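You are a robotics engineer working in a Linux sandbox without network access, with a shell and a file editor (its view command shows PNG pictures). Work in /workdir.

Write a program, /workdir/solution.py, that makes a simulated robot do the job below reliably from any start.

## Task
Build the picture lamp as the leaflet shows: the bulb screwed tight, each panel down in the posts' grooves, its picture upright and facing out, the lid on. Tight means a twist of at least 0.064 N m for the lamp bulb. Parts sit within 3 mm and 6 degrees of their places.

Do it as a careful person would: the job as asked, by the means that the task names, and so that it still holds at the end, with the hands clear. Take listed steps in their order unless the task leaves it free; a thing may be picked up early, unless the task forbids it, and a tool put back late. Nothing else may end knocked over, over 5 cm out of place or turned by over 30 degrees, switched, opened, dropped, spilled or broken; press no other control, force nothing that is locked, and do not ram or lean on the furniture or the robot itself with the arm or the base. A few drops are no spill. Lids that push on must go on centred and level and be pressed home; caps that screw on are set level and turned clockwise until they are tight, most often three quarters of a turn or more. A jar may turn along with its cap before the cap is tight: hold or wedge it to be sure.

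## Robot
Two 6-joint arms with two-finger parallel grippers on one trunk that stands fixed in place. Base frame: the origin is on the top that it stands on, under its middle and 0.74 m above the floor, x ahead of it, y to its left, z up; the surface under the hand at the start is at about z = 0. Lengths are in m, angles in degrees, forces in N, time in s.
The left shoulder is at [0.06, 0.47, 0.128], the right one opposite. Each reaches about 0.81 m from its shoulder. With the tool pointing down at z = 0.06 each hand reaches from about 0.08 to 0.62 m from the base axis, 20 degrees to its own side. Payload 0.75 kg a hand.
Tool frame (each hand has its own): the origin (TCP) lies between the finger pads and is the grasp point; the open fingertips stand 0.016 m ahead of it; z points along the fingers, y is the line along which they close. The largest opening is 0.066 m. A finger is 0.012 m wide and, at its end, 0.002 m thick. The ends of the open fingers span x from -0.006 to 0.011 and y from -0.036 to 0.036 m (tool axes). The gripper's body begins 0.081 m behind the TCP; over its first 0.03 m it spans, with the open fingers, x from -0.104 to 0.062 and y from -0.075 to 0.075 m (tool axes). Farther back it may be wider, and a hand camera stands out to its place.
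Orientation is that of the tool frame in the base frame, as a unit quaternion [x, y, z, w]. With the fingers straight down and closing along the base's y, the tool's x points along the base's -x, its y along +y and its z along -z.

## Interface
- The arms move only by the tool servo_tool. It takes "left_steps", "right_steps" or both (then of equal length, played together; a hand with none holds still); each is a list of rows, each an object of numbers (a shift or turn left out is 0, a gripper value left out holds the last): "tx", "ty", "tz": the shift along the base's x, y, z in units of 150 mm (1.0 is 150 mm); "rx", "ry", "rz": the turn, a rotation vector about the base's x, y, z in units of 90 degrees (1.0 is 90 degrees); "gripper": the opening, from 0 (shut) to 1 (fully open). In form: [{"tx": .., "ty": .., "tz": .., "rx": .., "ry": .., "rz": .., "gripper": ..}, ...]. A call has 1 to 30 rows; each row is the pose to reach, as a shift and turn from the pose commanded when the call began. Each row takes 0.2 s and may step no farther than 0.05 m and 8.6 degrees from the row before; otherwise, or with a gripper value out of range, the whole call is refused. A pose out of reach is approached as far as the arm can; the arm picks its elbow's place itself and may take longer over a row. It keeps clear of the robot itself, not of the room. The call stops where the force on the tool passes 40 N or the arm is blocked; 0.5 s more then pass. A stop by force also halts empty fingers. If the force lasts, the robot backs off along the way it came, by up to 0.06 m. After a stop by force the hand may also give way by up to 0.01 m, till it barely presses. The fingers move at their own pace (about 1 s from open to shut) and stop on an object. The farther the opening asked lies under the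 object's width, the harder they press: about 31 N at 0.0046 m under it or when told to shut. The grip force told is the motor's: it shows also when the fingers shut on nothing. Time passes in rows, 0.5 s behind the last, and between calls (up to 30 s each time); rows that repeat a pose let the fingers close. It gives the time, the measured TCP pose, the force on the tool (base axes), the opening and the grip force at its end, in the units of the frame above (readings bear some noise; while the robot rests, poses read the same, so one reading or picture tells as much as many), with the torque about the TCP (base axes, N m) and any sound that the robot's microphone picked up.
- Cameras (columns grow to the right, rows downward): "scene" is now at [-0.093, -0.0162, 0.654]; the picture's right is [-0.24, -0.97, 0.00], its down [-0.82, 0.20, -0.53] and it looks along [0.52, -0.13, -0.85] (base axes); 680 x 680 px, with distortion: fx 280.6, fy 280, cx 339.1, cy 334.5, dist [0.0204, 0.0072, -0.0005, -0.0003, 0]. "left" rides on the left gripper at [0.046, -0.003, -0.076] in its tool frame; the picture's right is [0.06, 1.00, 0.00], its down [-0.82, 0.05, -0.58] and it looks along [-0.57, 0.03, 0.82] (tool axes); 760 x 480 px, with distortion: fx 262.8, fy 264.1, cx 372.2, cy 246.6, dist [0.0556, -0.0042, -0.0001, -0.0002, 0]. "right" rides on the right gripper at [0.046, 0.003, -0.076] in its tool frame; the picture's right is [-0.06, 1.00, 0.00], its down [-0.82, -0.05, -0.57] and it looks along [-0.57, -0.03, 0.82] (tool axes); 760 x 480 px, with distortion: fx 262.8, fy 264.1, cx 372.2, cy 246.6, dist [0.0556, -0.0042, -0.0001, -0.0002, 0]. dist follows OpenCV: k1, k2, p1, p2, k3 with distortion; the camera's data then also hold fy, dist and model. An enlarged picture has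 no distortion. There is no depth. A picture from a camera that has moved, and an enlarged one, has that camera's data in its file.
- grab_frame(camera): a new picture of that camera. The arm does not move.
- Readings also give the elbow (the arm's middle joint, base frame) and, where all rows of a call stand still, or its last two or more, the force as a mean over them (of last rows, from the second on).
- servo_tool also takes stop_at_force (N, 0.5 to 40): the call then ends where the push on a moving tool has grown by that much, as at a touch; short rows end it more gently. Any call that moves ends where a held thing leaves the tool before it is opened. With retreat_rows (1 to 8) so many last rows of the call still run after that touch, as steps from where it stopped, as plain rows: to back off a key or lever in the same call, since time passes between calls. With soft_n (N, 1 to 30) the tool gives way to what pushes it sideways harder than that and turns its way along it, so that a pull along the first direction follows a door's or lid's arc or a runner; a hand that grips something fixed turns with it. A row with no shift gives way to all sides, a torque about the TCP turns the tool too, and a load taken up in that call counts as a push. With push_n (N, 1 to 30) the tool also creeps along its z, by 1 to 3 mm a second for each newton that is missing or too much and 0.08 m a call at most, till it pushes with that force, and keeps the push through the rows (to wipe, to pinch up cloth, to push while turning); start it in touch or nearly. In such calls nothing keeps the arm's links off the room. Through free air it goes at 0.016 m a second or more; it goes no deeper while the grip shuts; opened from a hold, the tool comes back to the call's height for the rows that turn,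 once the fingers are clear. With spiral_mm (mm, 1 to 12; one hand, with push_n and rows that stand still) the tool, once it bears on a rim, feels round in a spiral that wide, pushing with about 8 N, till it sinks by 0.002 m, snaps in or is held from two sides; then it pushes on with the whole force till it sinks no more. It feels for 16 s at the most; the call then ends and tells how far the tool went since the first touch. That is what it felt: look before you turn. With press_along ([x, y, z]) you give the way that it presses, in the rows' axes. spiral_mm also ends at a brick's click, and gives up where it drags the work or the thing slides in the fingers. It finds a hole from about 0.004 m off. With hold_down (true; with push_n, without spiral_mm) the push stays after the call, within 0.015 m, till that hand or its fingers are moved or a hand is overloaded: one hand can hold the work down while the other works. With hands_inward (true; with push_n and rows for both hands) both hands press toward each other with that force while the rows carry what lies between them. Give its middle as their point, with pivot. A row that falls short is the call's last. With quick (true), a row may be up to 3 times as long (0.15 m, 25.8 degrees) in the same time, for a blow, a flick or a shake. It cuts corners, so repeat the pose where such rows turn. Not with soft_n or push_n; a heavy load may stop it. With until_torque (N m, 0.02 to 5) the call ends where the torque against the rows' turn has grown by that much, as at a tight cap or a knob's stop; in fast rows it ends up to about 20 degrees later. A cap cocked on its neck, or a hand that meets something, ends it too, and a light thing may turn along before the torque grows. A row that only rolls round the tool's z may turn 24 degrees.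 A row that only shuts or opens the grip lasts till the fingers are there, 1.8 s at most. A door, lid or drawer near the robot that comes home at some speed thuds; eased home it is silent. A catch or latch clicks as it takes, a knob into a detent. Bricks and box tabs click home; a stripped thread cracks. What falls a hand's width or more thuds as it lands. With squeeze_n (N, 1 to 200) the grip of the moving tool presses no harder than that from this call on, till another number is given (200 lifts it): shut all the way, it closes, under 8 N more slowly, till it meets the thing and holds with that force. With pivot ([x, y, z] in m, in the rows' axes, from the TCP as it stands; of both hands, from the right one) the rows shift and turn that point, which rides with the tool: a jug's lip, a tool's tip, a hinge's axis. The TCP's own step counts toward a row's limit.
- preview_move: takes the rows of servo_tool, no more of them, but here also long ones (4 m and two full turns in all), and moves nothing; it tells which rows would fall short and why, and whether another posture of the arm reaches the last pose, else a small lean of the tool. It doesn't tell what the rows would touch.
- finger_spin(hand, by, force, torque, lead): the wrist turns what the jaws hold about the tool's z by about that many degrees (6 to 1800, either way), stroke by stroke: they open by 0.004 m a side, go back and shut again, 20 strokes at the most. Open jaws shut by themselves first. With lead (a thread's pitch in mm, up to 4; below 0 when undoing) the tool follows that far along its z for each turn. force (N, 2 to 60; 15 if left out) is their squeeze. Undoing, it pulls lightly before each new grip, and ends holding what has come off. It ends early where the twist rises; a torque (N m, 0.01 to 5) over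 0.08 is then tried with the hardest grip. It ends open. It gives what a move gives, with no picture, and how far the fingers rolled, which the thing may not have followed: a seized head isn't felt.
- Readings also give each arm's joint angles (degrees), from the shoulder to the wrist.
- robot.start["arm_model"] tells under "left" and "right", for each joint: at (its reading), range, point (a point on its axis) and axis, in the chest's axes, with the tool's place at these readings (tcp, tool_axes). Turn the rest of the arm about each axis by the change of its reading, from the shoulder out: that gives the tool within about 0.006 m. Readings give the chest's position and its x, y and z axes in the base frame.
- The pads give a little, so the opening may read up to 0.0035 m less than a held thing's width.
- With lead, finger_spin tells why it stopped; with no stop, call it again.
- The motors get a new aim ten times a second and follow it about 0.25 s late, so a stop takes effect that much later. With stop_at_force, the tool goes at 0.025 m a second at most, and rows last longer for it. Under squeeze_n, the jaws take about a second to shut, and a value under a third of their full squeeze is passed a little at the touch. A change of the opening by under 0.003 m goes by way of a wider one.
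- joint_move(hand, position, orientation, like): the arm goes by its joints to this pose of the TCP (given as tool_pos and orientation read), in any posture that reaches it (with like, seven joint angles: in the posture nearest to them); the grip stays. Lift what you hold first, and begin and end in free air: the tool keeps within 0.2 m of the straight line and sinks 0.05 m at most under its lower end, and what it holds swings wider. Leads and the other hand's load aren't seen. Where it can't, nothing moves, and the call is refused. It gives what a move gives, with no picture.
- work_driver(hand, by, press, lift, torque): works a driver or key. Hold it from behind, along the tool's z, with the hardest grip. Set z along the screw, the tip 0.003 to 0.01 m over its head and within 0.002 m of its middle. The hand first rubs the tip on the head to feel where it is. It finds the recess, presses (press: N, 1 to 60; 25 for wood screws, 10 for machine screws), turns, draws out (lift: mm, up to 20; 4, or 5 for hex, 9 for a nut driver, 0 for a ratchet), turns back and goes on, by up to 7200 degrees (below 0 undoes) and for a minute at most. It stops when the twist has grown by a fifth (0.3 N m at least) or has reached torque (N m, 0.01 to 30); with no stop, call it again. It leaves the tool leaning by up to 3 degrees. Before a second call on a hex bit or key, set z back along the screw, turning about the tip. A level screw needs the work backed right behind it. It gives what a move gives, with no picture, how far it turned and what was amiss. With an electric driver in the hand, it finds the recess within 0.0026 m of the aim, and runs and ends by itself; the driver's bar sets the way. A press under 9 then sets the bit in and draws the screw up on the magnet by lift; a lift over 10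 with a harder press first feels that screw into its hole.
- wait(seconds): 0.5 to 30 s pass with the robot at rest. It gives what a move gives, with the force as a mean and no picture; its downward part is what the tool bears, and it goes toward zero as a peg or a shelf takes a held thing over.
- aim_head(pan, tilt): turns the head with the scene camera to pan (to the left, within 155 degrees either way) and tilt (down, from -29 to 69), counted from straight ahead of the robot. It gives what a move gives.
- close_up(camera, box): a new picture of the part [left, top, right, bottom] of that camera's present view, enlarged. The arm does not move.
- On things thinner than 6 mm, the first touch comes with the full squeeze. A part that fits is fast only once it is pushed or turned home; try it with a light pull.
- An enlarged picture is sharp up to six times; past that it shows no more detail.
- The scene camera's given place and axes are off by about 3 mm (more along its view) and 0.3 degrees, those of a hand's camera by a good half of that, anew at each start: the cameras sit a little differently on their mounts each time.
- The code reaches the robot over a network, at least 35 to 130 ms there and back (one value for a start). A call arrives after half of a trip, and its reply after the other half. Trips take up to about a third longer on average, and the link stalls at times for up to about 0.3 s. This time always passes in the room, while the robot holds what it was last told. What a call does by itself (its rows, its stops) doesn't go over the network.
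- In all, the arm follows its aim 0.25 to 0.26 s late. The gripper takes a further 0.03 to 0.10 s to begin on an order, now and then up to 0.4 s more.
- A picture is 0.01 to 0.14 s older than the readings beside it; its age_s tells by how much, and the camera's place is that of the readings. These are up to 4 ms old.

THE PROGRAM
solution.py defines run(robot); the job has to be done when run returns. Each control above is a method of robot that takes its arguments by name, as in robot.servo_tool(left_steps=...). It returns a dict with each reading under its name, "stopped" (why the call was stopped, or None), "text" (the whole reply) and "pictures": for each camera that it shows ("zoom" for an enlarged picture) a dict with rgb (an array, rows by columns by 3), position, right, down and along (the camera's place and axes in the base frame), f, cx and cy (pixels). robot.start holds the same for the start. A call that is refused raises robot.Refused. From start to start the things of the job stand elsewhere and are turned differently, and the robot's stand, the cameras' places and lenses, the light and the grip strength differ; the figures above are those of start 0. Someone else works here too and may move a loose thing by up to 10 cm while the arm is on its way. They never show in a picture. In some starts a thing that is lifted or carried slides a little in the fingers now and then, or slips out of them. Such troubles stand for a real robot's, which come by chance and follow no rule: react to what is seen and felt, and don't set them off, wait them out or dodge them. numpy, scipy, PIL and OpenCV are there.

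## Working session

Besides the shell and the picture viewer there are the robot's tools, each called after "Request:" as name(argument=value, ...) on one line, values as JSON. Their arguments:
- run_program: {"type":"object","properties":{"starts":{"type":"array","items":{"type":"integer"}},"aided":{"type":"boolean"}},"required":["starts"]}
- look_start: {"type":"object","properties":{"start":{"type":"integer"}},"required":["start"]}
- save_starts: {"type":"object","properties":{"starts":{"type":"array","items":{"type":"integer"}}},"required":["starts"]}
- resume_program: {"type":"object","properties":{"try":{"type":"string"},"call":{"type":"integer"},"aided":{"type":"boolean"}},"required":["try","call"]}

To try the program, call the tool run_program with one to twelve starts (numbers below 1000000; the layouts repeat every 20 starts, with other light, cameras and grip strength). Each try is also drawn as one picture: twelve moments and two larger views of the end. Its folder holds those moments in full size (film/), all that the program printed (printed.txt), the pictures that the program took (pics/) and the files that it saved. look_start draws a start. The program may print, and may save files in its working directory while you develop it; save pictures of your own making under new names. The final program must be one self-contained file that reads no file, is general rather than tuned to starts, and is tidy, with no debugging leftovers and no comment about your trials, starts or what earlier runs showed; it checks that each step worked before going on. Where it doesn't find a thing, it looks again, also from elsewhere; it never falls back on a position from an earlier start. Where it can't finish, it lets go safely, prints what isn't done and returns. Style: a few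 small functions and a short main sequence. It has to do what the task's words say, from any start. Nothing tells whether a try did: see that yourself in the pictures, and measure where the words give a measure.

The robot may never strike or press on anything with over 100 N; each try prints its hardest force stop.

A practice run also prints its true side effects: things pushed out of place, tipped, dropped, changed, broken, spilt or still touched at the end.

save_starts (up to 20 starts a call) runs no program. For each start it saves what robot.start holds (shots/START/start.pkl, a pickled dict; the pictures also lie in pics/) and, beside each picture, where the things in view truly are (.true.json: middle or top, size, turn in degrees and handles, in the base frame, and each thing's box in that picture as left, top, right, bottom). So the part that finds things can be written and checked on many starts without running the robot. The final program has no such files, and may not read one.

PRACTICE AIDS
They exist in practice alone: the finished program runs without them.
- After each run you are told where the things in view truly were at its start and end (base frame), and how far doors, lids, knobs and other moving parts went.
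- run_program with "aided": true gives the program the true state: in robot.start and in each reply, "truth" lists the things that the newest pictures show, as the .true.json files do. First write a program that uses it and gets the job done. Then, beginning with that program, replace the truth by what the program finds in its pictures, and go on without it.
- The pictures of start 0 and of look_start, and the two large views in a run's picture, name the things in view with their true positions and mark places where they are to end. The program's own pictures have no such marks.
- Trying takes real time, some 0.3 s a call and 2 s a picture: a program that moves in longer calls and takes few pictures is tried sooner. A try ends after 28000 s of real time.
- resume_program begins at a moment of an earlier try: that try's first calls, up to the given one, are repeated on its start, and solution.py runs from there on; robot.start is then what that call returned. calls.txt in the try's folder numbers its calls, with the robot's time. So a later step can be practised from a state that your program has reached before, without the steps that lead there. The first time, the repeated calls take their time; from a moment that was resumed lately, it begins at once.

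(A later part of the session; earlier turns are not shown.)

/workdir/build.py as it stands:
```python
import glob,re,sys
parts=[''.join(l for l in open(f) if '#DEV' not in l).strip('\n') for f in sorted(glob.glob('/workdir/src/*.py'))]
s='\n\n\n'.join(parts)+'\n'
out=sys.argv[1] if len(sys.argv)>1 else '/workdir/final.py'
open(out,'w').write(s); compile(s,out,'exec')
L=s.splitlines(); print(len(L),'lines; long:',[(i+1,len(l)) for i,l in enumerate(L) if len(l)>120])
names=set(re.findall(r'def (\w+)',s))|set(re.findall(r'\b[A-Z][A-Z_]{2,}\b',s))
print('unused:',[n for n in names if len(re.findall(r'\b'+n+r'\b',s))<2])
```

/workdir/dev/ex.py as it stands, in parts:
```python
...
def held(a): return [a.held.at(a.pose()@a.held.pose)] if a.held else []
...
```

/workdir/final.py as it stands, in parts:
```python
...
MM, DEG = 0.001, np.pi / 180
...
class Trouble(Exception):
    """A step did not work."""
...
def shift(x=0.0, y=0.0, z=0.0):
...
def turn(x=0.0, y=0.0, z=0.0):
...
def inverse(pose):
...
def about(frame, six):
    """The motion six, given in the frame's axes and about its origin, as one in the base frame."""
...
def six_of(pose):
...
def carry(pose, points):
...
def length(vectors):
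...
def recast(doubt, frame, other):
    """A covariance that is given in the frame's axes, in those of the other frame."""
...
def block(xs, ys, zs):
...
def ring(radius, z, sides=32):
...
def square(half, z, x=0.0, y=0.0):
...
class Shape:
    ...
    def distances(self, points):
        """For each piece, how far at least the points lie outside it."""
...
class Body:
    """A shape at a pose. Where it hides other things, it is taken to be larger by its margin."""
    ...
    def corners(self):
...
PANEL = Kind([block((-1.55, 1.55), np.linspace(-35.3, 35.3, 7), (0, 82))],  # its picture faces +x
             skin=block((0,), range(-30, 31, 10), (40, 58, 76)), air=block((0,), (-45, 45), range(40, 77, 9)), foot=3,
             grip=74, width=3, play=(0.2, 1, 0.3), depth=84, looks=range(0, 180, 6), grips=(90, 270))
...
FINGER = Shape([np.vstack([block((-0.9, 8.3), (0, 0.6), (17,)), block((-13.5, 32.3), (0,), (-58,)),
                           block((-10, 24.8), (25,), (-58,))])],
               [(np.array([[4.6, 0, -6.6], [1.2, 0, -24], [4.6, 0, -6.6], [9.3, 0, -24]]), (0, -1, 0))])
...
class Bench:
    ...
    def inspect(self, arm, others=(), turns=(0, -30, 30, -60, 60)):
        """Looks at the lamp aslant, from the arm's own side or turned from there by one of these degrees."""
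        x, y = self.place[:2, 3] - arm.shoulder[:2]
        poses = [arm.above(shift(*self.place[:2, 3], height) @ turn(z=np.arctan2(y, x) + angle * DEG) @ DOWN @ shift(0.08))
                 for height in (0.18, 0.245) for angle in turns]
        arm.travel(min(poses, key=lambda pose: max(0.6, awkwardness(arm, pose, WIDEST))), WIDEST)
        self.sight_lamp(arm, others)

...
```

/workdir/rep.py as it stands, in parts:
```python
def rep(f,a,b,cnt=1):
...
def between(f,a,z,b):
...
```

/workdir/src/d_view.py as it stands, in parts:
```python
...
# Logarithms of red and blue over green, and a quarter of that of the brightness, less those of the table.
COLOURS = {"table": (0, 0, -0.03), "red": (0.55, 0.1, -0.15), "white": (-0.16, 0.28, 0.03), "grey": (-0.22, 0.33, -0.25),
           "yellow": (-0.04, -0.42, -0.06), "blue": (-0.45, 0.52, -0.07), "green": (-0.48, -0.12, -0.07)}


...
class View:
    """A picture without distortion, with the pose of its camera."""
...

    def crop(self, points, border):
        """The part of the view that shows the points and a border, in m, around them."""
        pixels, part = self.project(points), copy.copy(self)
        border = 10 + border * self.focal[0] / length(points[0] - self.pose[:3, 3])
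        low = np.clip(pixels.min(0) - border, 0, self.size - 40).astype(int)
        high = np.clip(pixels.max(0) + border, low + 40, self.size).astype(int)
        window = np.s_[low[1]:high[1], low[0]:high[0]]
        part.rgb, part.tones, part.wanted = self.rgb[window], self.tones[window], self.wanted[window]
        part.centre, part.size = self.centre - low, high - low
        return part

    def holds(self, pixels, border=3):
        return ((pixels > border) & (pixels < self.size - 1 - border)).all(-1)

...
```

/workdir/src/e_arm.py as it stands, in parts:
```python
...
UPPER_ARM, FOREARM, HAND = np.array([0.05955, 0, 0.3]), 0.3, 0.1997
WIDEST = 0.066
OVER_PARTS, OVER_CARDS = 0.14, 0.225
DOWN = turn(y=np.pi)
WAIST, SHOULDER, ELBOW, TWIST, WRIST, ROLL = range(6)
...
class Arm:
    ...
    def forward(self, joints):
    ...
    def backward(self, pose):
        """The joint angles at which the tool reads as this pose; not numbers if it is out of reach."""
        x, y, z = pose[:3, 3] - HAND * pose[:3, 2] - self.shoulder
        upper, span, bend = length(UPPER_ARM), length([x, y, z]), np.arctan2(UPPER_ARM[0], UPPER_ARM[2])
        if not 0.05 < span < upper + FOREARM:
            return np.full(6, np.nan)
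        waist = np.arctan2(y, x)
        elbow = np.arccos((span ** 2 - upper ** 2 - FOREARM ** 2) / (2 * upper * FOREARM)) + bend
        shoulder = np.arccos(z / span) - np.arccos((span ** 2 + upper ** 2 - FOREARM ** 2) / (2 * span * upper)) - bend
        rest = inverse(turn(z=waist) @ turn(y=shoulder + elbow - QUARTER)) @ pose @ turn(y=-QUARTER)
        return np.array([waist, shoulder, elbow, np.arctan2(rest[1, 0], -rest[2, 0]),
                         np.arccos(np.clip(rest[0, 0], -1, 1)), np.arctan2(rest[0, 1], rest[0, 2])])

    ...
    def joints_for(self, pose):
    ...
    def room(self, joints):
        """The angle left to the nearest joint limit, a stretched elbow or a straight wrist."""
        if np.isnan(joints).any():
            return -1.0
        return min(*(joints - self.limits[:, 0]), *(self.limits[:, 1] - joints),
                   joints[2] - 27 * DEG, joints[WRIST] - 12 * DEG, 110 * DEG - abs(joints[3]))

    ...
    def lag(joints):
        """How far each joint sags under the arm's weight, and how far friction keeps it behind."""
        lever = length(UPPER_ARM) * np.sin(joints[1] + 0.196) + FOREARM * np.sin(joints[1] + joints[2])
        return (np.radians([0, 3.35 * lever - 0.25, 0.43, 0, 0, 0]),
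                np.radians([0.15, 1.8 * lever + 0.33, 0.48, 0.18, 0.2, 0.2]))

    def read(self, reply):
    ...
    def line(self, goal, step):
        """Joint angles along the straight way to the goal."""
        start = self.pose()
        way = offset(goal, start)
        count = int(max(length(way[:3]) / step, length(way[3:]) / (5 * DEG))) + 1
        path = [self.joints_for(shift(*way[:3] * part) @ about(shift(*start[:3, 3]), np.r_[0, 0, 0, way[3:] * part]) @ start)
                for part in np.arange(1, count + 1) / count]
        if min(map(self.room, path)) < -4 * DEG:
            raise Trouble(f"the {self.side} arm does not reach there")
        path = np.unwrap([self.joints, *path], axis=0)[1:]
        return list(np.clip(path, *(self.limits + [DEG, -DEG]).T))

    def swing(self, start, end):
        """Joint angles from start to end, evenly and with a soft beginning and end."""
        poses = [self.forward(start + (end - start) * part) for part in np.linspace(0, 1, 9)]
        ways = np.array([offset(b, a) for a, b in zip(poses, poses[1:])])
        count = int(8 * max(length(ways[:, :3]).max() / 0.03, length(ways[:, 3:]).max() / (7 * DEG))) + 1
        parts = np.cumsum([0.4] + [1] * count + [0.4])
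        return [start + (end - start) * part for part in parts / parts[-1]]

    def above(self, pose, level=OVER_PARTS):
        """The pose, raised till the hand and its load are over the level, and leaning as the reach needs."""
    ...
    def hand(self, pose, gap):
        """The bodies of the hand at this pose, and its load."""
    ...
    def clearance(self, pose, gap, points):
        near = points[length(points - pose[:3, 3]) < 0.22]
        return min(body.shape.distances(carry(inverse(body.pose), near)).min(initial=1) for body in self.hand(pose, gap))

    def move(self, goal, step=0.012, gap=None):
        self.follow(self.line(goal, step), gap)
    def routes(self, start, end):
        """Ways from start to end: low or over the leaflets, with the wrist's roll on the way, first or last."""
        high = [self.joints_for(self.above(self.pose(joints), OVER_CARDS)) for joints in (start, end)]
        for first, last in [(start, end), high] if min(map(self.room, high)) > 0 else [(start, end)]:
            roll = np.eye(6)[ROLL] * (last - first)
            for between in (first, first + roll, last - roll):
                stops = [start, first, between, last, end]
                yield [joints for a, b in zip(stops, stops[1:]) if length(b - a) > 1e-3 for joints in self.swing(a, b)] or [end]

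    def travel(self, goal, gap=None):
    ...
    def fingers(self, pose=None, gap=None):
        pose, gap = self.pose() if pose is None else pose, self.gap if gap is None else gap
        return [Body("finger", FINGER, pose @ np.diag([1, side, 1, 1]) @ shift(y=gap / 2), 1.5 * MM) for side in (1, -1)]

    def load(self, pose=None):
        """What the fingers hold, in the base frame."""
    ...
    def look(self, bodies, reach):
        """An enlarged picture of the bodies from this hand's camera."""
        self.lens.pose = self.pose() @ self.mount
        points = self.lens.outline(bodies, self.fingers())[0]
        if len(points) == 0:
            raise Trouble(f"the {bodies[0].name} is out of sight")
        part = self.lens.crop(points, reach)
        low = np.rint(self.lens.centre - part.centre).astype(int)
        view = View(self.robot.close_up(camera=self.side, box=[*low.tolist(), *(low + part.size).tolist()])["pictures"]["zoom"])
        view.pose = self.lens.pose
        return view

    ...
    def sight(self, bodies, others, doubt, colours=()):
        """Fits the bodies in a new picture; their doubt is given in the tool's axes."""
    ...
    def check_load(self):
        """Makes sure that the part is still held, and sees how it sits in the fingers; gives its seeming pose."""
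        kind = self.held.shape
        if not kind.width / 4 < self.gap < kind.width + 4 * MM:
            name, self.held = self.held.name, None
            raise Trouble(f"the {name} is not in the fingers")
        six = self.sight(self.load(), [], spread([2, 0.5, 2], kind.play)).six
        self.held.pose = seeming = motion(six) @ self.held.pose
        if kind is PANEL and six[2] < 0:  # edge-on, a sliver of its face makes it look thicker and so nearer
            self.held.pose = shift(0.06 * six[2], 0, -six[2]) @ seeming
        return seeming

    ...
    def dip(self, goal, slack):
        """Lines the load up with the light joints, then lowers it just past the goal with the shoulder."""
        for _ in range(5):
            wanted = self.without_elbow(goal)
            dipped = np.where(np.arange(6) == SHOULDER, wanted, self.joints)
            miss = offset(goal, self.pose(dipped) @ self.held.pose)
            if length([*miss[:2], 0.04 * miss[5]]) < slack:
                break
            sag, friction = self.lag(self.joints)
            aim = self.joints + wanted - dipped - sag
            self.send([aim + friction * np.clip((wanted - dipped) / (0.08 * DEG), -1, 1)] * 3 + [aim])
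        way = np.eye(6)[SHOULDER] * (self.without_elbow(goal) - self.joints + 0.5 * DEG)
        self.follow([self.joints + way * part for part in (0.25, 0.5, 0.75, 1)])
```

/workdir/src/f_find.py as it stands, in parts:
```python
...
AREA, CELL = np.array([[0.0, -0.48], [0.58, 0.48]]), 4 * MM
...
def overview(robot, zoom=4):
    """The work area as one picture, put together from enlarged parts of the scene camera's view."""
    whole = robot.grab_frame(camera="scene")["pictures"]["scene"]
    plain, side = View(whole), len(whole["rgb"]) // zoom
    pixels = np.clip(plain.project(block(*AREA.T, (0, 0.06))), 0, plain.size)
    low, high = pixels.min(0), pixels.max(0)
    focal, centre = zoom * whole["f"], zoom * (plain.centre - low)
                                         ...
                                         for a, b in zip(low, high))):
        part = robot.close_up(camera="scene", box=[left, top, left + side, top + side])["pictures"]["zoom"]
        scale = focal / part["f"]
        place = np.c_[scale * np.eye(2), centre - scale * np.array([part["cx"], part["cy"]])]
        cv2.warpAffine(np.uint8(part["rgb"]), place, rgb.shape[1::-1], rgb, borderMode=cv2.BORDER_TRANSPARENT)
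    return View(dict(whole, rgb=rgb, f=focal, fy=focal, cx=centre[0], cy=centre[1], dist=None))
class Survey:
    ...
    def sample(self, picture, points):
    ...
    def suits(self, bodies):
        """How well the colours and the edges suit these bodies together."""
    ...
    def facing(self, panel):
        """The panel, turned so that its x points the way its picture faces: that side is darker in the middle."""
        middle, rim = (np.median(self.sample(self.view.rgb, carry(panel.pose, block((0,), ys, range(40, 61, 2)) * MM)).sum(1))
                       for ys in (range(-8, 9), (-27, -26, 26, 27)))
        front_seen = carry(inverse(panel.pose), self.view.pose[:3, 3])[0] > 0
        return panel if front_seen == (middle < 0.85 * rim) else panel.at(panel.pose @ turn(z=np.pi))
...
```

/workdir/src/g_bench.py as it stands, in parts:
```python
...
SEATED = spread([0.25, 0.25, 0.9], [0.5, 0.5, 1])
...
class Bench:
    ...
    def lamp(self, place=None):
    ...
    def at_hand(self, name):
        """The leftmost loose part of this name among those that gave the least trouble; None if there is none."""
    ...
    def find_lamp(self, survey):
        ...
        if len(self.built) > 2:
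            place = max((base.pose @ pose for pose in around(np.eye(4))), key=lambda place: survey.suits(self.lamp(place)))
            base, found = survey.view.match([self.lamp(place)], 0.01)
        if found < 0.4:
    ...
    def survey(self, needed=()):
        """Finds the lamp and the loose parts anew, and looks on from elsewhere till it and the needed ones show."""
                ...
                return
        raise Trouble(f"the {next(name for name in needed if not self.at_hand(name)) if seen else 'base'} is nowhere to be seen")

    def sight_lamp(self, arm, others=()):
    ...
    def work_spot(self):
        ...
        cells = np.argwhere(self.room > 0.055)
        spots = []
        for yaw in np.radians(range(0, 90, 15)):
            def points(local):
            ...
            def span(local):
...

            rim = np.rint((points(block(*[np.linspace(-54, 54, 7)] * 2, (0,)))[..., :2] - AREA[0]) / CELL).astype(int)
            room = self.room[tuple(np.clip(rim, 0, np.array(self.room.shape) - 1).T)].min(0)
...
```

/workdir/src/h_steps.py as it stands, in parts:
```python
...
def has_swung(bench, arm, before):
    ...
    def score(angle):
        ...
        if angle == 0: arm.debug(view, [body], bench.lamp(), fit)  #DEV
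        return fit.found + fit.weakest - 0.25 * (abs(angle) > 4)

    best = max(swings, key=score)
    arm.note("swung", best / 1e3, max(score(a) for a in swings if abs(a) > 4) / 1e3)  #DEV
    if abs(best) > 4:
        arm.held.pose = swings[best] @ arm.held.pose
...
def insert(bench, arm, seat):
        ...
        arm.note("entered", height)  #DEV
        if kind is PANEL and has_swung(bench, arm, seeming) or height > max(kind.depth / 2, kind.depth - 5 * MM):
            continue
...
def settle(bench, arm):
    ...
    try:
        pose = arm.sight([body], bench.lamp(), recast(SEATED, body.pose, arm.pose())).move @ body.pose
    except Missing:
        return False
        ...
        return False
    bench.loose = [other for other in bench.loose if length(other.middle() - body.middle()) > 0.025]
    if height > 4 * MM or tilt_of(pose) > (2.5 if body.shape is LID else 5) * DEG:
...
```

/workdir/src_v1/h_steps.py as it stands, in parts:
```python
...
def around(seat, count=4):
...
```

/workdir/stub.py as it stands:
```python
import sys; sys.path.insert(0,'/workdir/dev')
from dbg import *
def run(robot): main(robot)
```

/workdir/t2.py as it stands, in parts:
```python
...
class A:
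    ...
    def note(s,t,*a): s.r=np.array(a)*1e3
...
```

```bash
cd /workdir && cat > pd.py <<'E'
import glob,re,sys,collections
import numpy as np
np.set_printoptions(precision=2,suppress=True,linewidth=200)
R=collections.defaultdict(list)
for d in sorted(sum((glob.glob('runs/'+p+'*') for p in sys.argv[1:]),[])):
    if d=='runs/027_start48': continue
    for l in open(d+'/dev.txt'):
        v=re.findall(r'\[(.*)\]',l)
        if 'check_load' in l: k='panel' if 'panel' in l else l.split()[4]; s=l.split()[2]
        if ' dip ' in l: r=[int(l.split()[2]),*map(float,v[0].split())]; c=l.split()[0]
        if 'entered' in l:
            R[k].append(r+[float(v[0])])
            if k=='panel' and max(abs(r[1]),abs(r[2]))>.95 or float(v[0])>(75 if k=='panel' else 3.5): print(d,c,s,k,r,v)
for k,r in R.items(): r=np.array(r); print(k,len(r),r.mean(0),r.std(0))
E
python pd.py 025 027; python lg.py 028_start55 300 308 left white
```

```text
runs/025_start27 353 l panel [2, 0.3, -1.2, -7.3, -0.2, 0.8, 0.1] ['68.6']
runs/025_start46 361 l panel [6, -0.0, -1.0, -3.2, 0.5, 0.2, 0.1] ['70.3']
runs/025_start50 320 l panel [6, -1.4, 1.3, -3.5, 0.8, -0.5, -0.1] ['71.']
runs/025_start63 280 l panel [1, -0.5, 1.1, -4.1, -0.2, -0.3, 0.1] ['71.5']
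runs/027_start42 313 l panel [3, -1.0, -0.9, -4.5, -0.4, 0.3, -0.2] ['70.9']
runs/027_start42 376 l panel [6, 1.5, 0.1, -4.9, 0.3, -0.4, -0.0] ['72.5']
runs/027_start44 361 l panel [2, 0.1, 1.0, -5.9, -0.4, 0.4, 0.0] ['68.2']
runs/027_start45 370 l panel [2, -1.0, 0.2, -5.0, -0.0, 0.3, -0.1] ['70.']
runs/027_start51 340 l panel [2, -1.0, -0.7, -2.2, -0.3, 0.4, -0.0] ['68.7']
runs/027_start51 366 l panel [1, -0.6, 1.3, -6.8, 0.7, 0.7, 0.1] ['71.9']
runs/027_start53 361 l panel [2, 1.1, -0.6, -5.2, -0.4, 0.0, 0.2] ['71.7']
runs/027_start54 192 r post [1, 0.5, -0.6, -2.3, -0.0, -0.2, -0.3] ['9.3']
runs/027_start54 378 l panel [2, 0.2, 1.5, -4.4, 0.1, -0.2, -0.0] ['68.2']
runs/027_start55 286 l panel [1, -0.4, 1.1, -5.3, 0.3, -0.6, 0.1] ['71.5']
runs/027_start55 313 l panel [1, 1.0, -0.9, -5.7, -0.7, -0.3, -0.0] ['70.']
runs/027_start56 289 l panel [4, 0.2, 1.1, -5.6, 0.6, 0.3, 0.0] ['69.6']
runs/027_start56 343 l panel [3, -0.8, -1.4, -5.6, -0.7, -0.2, 0.0] ['71.2']
runs/027_start57 283 l panel [4, -1.8, -0.9, -4.3, -0.6, 0.7, -0.0] ['70.3']
runs/027_start57 367 l panel [1, 0.7, 1.4, -3.8, 0.3, -0.4, 0.3] ['68.9']
runs/027_start58 368 l panel [1, 1.1, -0.3, -3.1, 0.3, 0.2, 0.2] ['69.6']
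bulb 20 [ 1.7  -0.18  0.15 -4.11 -0.01  0.18  0.04 -0.48] [0.95 0.58 0.77 1.15 0.43 0.52 0.12 0.6 ]
post 80 [ 2.09  0.06  0.12 -3.25  0.06 -0.07  0.02  0.37] [1.19 0.45 0.43 1.38 0.3  0.32 0.15 1.2 ]
panel 73 [ 2.68  0.04 -0.03 -4.79  0.05 -0.01  0.04 70.76] [1.72 0.6  0.66 1.45 0.46 0.47 0.13 1.39]
lid 18 [ 1.89 -0.03 -0.39 -4.9  -0.18  0.3   0.04 -0.36] [1.05 0.57 0.58 1.25 0.54 0.31 0.16 0.5 ]
300 servo 5 534.0 [173.9  83.1 201.5] [ 2.5 -5.4  3.3] gap 1.7 32.3   ([0.159, 0.072, 0.166], 173.0, 3)
301 close_up ([0.159, 0.072, 0.166], 173.0, 3)
302 close_up ([0.159, 0.072, 0.166], 173.0, 3)
303 servo 4 537.1 [172.7  82.9 201.8] [ 0.8  0.7 -1.5] gap 1.7 31.7   ([0.159, 0.071, 0.166], 173.0, 3)
304 servo 4 538.5 [172.   82.3 201.8] [-0.9  3.8 -3.7] gap 1.7 32.0   ([0.158, 0.071, 0.166], 173.0, 3)
305 servo 4 539.9 [172.4  81.7 203.3] [-1.1  3.  -3.7] gap 1.7 32.4   ([0.158, 0.07, 0.168], 173.0, 3)
306 servo 4 541.4 [172.3  82.5 203.4] [ 0.8 -0.3 -0.9] gap 1.7 32.2   ([0.158, 0.071, 0.168], 173.0, 3)
307 servo 7 543.4 [172.3  80.  186.4] [ 0.9 -4.8  1.3] gap 1.7 32.0   ([0.157, 0.07, 0.15], 173.0, 4)
308 servo 7 545.4 [171.8  79.9 184.8] [-0.4  3.2  5.5] gap 1.7 31.7   ([0.157, 0.069, 0.149], 173.0, 3)
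```

```bash
cd /workdir && awk '/335 !!/,/STEP 9/' runs/028_start55/dev.txt | cut -c1-120 | tail -22; grep -h " settle " runs/025_*/dev.txt runs/027_*/dev.txt | sed 's/.*settle \(.*\) 1 found/\1/; s/[a-z]* panel/panel/' | awk '{print $1,$2}' | sort | awk '{a[$1]=a[$1]" "$2} END{for(k in a) print k, substr(a[k],1,70)}';  grep -h " sight_lamp " runs/025_*/dev.txt runs/027_*/dev.txt | awk '{print $6,$8}' | sort -k1,1n -k2 | awk '{a[$1]=a[$1]" "$2} END{for(k in a) print k, substr(a[k],1,70)}'
```

```text
389   f092 survey [156.7  24.6] ['lid 0.79', 'yel -1.00', 'blu -1.00', 'gre -1.00']
394   f093 survey [156.7  24.6] ['lid 0.79', 'yel -1.00', 'blu -1.00', 'gre -1.00']
399   f094 survey [156.7  24.6] ['lid 0.79', 'yel -1.00', 'blu -1.00', 'gre -1.00']
399 !! Trouble: the white panel is nowhere to be seen
417   f095 survey [156.8  24.6] ['lid 0.80', 'yel -1.00', 'blu -1.00', 'gre -1.00']
420   f096 l sight_lamp base 6 found 0.55 0.51 938 [ 4.4 -2.4  0.3 -0.3  0.   0.4] gap 66.0
421   f097 l sight_lamp base 6 found 0.56 0.53 920 [ 4.4 -2.3  0.3 -0.5  0.1  0.2] gap 66.0
422   f098 l settle white panel 1 found 0.07 0.06 204 [-0.  -0.1  1.1  0.4 -0.1 -0. ] gap 66.0
423   f099 l settle white panel 1 found 0.08 0.08 160 [-0.   0.  -0.3 -0.1 -0.1 -0.1] gap 66.0
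424   f100 l settle white panel 1 found 0.21 0.20 228 [ 0.2 -1.2 15.   1.5  1.2 -1. ] gap 66.0
436   f101 survey [156.7  24.6] ['lid 0.80', 'yel -1.00', 'blu -1.00', 'gre -1.00']
450   f102 survey [156.7  24.6] ['lid 0.80', 'yel -1.00', 'blu -1.00', 'gre -1.00']
455   f103 survey [156.7  24.6] ['lid 0.80', 'yel -1.00', 'blu -1.00', 'gre -1.00']
460   f104 survey [156.7  24.6] ['lid 0.80', 'yel -1.00', 'blu -1.00', 'gre -1.00']
460 !! Trouble: the white panel is nowhere to be seen
478   f105 survey [156.8  24.5] ['lid 0.78', 'yel -1.00', 'blu -1.00', 'gre -1.00']
481   f106 l sight_lamp base 6 found 0.57 0.53 946 [ 3.3 -2.   0.7 -0.1  0.1  0.3] gap 66.0
482   f107 l sight_lamp base 6 found 0.56 0.53 929 [ 3.3 -2.1  0.5 -0.2  0.1  0.3] gap 66.0
483   f108 l settle white panel 1 found 0.58 0.39 115 [-0.1  0.  -0.1 -0.1 -0.4  1.2] gap 66.0
484   f109 l settle white panel 1 found 0.59 0.44 113 [-0.1  0.1 -0.4 -0.2 -0.5  2.1] gap 66.0
484    seated [ 0.1 -0.  -0.1  0.   0.4  1.2]
484 STEP 9 the yellow panel real 1190
lid  0.69 0.72 0.75 0.76 0.76 0.78 0.79 0.80 0.80 0.81 0.81 0.82 0.83 0.86
panel  0.09 0.09 0.11 0.18 0.23 0.23 0.23 0.25 0.32 0.34 0.37 0.40 0.81 0.82
bulb  0.68 0.85 0.85 0.85 0.86 0.87 0.87 0.87 0.87 0.88 0.89 0.89 0.90 0.90
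post  0.61 0.61 0.66 0.66 0.66 0.68 0.69 0.69 0.70 0.71 0.71 0.72 0.72 0.72
1  0.65 0.67 0.67 0.68 0.68 0.69 0.70 0.70 0.70 0.70 0.70 0.71 0.71 0.71
2  0.63 0.64 0.64 0.65 0.65 0.65 0.70 0.70 0.71 0.71 0.71 0.71 0.71 0.72
3  0.63 0.64 0.65 0.66 0.69 0.70 0.71 0.72 0.72 0.72 0.72 0.72 0.72 0.72
4  0.66 0.69 0.70 0.70 0.72 0.73 0.73 0.73 0.74 0.74 0.74 0.75 0.76 0.76
5  0.71 0.73 0.74 0.74 0.74 0.76 0.76 0.76 0.76 0.77 0.77 0.78 0.78 0.78
6  0.48 0.51 0.51 0.52 0.53 0.53 0.53 0.54 0.54 0.64 0.65 0.70 0.71 0.71
7  0.68 0.69 0.70 0.71 0.71 0.71 0.71 0.72 0.73 0.73 0.73 0.74 0.75 0.75
8  0.70 0.71 0.73 0.73 0.73 0.74 0.74 0.74 0.75 0.75 0.75 0.75 0.75 0.76
9  0.68 0.68 0.70 0.70 0.70 0.70 0.71 0.71 0.71 0.71 0.71 0.72 0.73 0.74
10  0.64 0.65 0.67 0.68 0.68 0.68 0.69 0.70 0.71 0.72 0.73 0.75 0.76 0.76
```

```bash
cd /workdir && cat > e.py <<'E'
from rep import *
rep('src/e_arm.py','''            self.held.pose = shift(0.06 * six[2], 0, -six[2]) @ seeming
''','''            ray = max(self.held.corners(), key=lambda corner: corner[0] + corner[2]) - self.mount[:3, 3]
            self.held.pose = shift(*ray / ray[2] * -six[2]) @ seeming
''')
rep('src/h_steps.py','0.25 * (abs(angle) > 4)','0.25 * (abs(angle) > 2)')
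rep('src/h_steps.py','if abs(a) > 4','if abs(a) > 2')
rep('src/h_steps.py','abs(best) > 4','abs(best) > 2',2)
rep('src/h_steps.py','kind.depth - 5 * MM','kind.depth - 8 * MM')
between('src/h_steps.py','    try:\n        pose = arm.sight([body], bench.lamp()','    bench.loose = [other for other in bench.loose if length','''    try:
        fit = arm.sight([body], bench.lamp(), recast(SEATED, body.pose, arm.pose()))
    except Missing:
        return False
    pose = fit.move @ body.pose
    height = pose[2, 3] - body.pose[2, 3]
    arm.note("seated", *six_of(inverse(body.pose) @ pose))  #DEV
    if height < -5 * MM or body.shape is PANEL and fit.found < 0.68:
        return False
''')
rep('src/g_bench.py','''            place = max((base.pose @ pose for pose in around(np.eye(4))), key=lambda place: survey.suits(self.lamp(place)))
''','''            places = [base.pose @ quarter for quarter in around(np.eye(4))]
            place = max(places, key=lambda place: round(survey.suits(self.lamp(place)), 2))
''')
rep('src/g_bench.py','''        raise Trouble(f"the {next(name for name in needed if not self.at_hand(name)) if seen else 'base'} is nowhere to be seen")
''','''        lost = next(name for name in needed if not self.at_hand(name)) if seen else "base"
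        raise Trouble(f"the {lost} is nowhere to be seen")
''')
between('src/g_bench.py','            rim = np.rint','            costs =','''            rim = np.rint((points(footprint)[..., :2] - AREA[0]) / CELL).astype(int)
            room = self.room[tuple(np.clip(rim, 0, np.array(self.room.shape) - 1).T)].min(0)
            shortfalls = [(0.022 - room) / 0.006, (0.13 - length(points(ring(45, 0, 8))).min(1)) / 0.015,
                          (span(ring(41.5, 0, 4)) - 0.5) / 0.02, (span(square(40, 0)) - 0.53) / 0.02]
''')
rep('src/g_bench.py','''        spots = []
''','''        footprint, spots = block(*[np.linspace(-54, 54, 7)] * 2, (0,)), []
''')
rep('src/d_view.py','''COLOURS = {"table": (0, 0, -0.03), "red": (0.55, 0.1, -0.15), "white": (-0.16, 0.28, 0.03), "grey": (-0.22, 0.33, -0.25),
           "yellow": (-0.04, -0.42, -0.06), "blue": (-0.45, 0.52, -0.07), "green": (-0.48, -0.12, -0.07)}''','''COLOURS = {"table": (0, 0, -0.03), "red": (0.55, 0.1, -0.15), "white": (-0.16, 0.28, 0.03),
           "grey": (-0.22, 0.33, -0.25), "yellow": (-0.04, -0.42, -0.06), "blue": (-0.45, 0.52, -0.07),
           "green": (-0.48, -0.12, -0.07)}''')
rep('src/e_arm.py','''        path = [self.joints_for(shift(*way[:3] * part) @ about(shift(*start[:3, 3]), np.r_[0, 0, 0, way[3:] * part]) @ start)
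                for part in np.arange(1, count + 1) / count]
''','''        path = [self.joints_for(about(shift(*start[:3, 3]), way * share) @ start)
                for share in np.arange(1, count + 1) / count]
''')
rep('src/e_arm.py','''        poses = [self.forward(start + (end - start) * part) for part in np.linspace(0, 1, 9)]
''','''        poses = [self.forward(joints) for joints in np.linspace(start, end, 9)]
''')
rep('src/e_arm.py','''        parts = np.cumsum([0.4] + [1] * count + [0.4])
        return [start + (end - start) * part for part in parts / parts[-1]]
''','''        steps = np.cumsum([0.4] + [1] * count + [0.4])
        return [start + (end - start) * share for share in steps / steps[-1]]
''')
rep('src/e_arm.py','self.joints + way * part for part in','self.joints + way * share for share in')
rep('src/e_arm.py','''        return min(body.shape.distances(carry(inverse(body.pose), near)).min(initial=1) for body in self.hand(pose, gap))
''','''        return min(body.shape.distances(carry(inverse(body.pose), near)).min(initial=1)
                   for body in self.hand(pose, gap))
''')
rep('src/e_arm.py','''                yield [joints for a, b in zip(stops, stops[1:]) if length(b - a) > 1e-3 for joints in self.swing(a, b)] or [end]
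''','''                legs = [self.swing(a, b) for a, b in zip(stops, stops[1:]) if length(b - a) > 1e-3]
                yield sum(legs, []) or [end]
''')
rep('src/e_arm.py','''        part = self.lens.crop(points, reach)
        low = np.rint(self.lens.centre - part.centre).astype(int)
        view = View(self.robot.close_up(camera=self.side, box=[*low.tolist(), *(low + part.size).tolist()])["pictures"]["zoom"])
''','''        window = self.lens.crop(points, reach)
        low = np.rint(self.lens.centre - window.centre).astype(int)
        box = np.r_[low, low + window.size].tolist()
        view = View(self.robot.close_up(camera=self.side, box=box)["pictures"]["zoom"])
''')
rep('src/e_arm.py','joints[2] - 27 * DEG, joints[WRIST] - 12 * DEG, 110 * DEG - abs(joints[3]))','joints[ELBOW] - 27 * DEG, joints[WRIST] - 12 * DEG, 110 * DEG - abs(joints[TWIST]))')
rep('src/e_arm.py','''        lever = length(UPPER_ARM) * np.sin(joints[1] + 0.196) + FOREARM * np.sin(joints[1] + joints[2])
''','''        shoulder, elbow = joints[SHOULDER], joints[ELBOW]
        lever = length(UPPER_ARM) * np.sin(shoulder + BEND) + FOREARM * np.sin(shoulder + elbow)
''')
rep('src/e_arm.py','''        upper, span, bend = length(UPPER_ARM), length([x, y, z]), np.arctan2(UPPER_ARM[0], UPPER_ARM[2])
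''','''        upper, span = length(UPPER_ARM), length([x, y, z])
''')
rep('src/e_arm.py',') + bend',') + BEND'); rep('src/e_arm.py',') - bend',') - BEND')
rep('src/e_arm.py','WIDEST = 0.066\n','BEND = np.arctan2(UPPER_ARM[0], UPPER_ARM[2])\nWIDEST = 0.066\n')
rep('src/f_find.py','''        middle, rim = (np.median(self.sample(self.view.rgb, carry(panel.pose, block((0,), ys, range(40, 61, 2)) * MM)).sum(1))
                       for ys in (range(-8, 9), (-27, -26, 26, 27)))
''','''        patches = [block((0,), ys, range(40, 61, 2)) * MM for ys in (range(-8, 9), (-27, -26, 26, 27))]
        middle, rim = (np.median(self.sample(self.view.rgb, carry(panel.pose, patch)).sum(1)) for patch in patches)
''')
rep('src/f_find.py','''        part = robot.close_up(camera="scene", box=[left, top, left + side, top + side])["pictures"]["zoom"]
        scale = focal / part["f"]
        place = np.c_[scale * np.eye(2), centre - scale * np.array([part["cx"], part["cy"]])]
        cv2.warpAffine(np.uint8(part["rgb"])''','''        tile = robot.close_up(camera="scene", box=[left, top, left + side, top + side])["pictures"]["zoom"]
        scale = focal / tile["f"]
        place = np.c_[scale * np.eye(2), centre - scale * np.array([tile["cx"], tile["cy"]])]
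        cv2.warpAffine(np.uint8(tile["rgb"])''')
s=open('src/d_view.py').read(); i=s.index('    def crop'); j=s.index('    def holds')
b=s[i:j].replace('pixels, part =','pixels, cut =').replace('part.','cut.').replace('return part','return cut'); open('src/d_view.py','w').write(s[:i]+b+s[j:])
E
python e.py && python build.py && OMP_NUM_THREADS=1 python mock.py 027_start45 027_start58 && cp stub.py solution.py; python mont.py v/a.png 3 0.6 runs/027_start{42,44,49,51,55,57}/leaflet.jpg
```

```text
1403 lines; long: [(662, 121), (993, 123)]
unused: ['INTER_CUBIC', 'WAIST', 'BORDER_REPLICATE', 'INTER_NEAREST', 'MORPH_OPEN', 'INTER_AREA', 'BORDER_TRANSPARENT', 'RETR_EXTERNAL', 'CHAIN_APPROX_SIMPLE']
45 calls 293 rows 2182 clear 0.0 setting the bulb in 14s
58 calls 293 rows 2196 clear 0.013 the lid 13s
```

View /workdir/v/a.png

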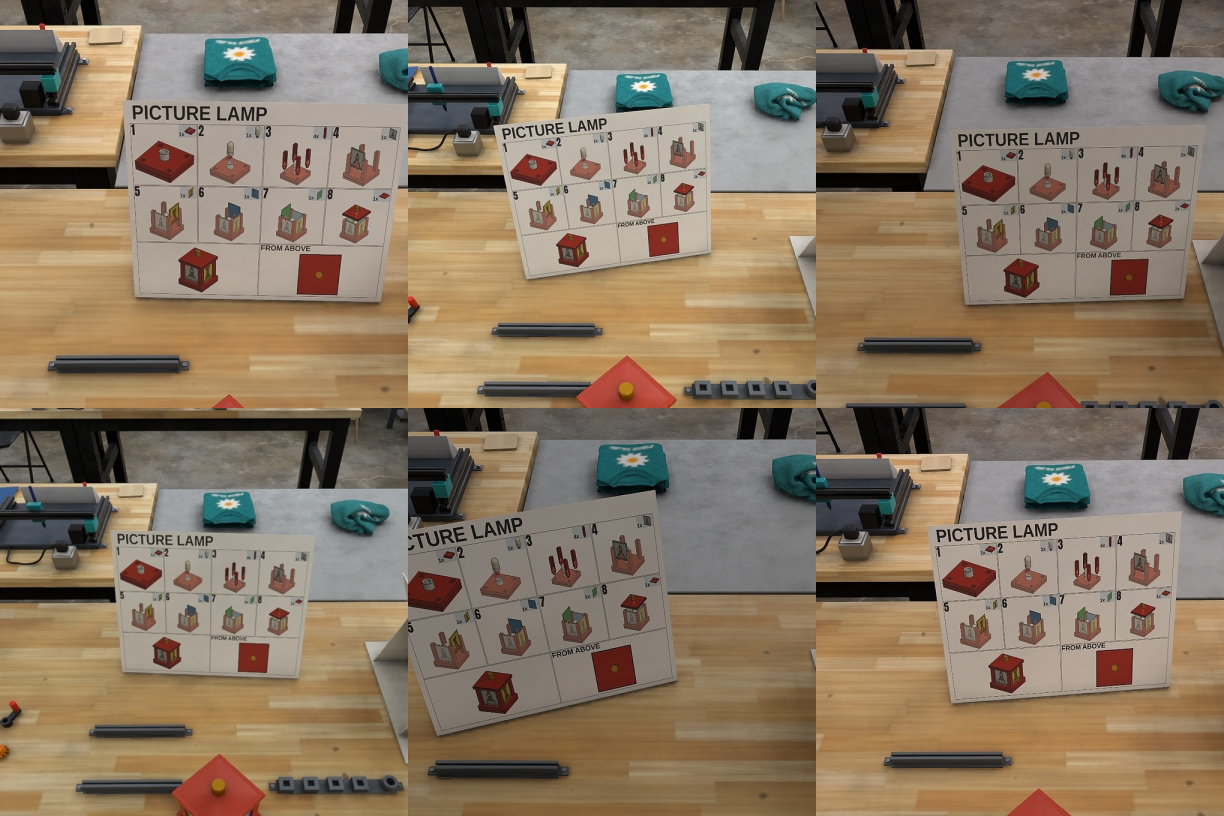

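```bash
cd /workdir && sed -n '662p;993p' final.py; cat > e.py <<'E'
from rep import *
rep('src/e_arm.py','''        return [Body("finger", FINGER, pose @ np.diag([1, side, 1, 1]) @ shift(y=gap / 2), 1.5 * MM) for side in (1, -1)]
''','''        return [Body("finger", FINGER, pose @ np.diag([1, side, 1, 1]) @ shift(y=gap / 2), 1.5 * MM)
                for side in (1, -1)]
''')
rep('src/g_bench.py','''        poses = [arm.above(shift(*self.place[:2, 3], height) @ turn(z=np.arctan2(y, x) + angle * DEG) @ DOWN @ shift(0.08))
                 for height in (0.18, 0.245) for angle in turns]
''','''        poses = [arm.above(shift(*self.place[:2, 3], height) @ turn(z=yaw) @ DOWN @ shift(0.08))
                 for height in (0.18, 0.245) for yaw in np.arctan2(y, x) + np.radians(turns)]
''')
rep('clr.py',"    C={","    T.update({t['name']:t for o in (last,L[-2][3]) for t in (o['truth']['things'] if isinstance(o['truth'],dict) else o['truth'])})\n    C={")
E
python e.py; python build.py; OMP_NUM_THREADS=1 python clr.py 027; python build.py solution.py >/dev/null; cp solution.py good1.py
```

```text
        return [Body("finger", FINGER, pose @ np.diag([1, side, 1, 1]) @ shift(y=gap / 2), 1.5 * MM) for side in (1, -1)]
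        poses = [arm.above(shift(*self.place[:2, 3], height) @ turn(z=np.arctan2(y, x) + angle * DEG) @ DOWN @ shift(0.08))
1404 lines; long: []
unused: ['MORPH_OPEN', 'INTER_AREA', 'BORDER_TRANSPARENT', 'INTER_NEAREST', 'CHAIN_APPROX_SIMPLE', 'RETR_EXTERNAL', 'BORDER_REPLICATE', 'INTER_CUBIC', 'WAIST']
42 wiri 34 245 r0/5 s7 | pole 23 193 r10/13 s5 | leaf 55 394 r6/10 s12 |
44 wiri 28 82 r6/10 s2 | pole 25 226 r2/6 s5 | leaf 71 82 r6/10 s2 |
45 wiri 1 50 r0/6 s2 | pole 20 341 r2/7 s10 | leaf 51 388 r6/10 s12 |
48 wiri 38 273 r2/5 s7 | leaf 62 56 l6/10 s1 | pole 16 78 r0/1 s2 |
49 leaf 63 385 r6/10 s12 | wiri 37 229 r14/17 s7 | pole 28 188 r0/12 s5 |
51 wiri 32 244 r4/10 s7 | pole 30 196 r0/12 s5 | leaf 87 384 r6/10 s12 |
53 wiri 36 235 r14/17 s7 | pole 16 190 r10/14 s5 | leaf 61 379 r6/10 s12 |
54 wiri 23 392 r16/19 s12 | leaf 56 28 r6/10 s1 | pole 25 186 r10/13 s5 |
55 wiri 24 250 r2/5 s7 | leaf 58 357 l6/10 s11 | pole 29 166 r10/12 s4 |
56 wiri 25 389 r0/10 s12 | pole 18 224 r26/29 s6 | leaf 49 53 r6/10 s2 |
57 wiri 32 233 r4/5 s7 | leaf 55 48 r6/10 s2 | pole 31 364 l2/5 s11 |
58 wiri 28 18 r0/1 s1 | leaf 41 357 l6/10 s11 | pole 21 224 r28/30 s6 |
```

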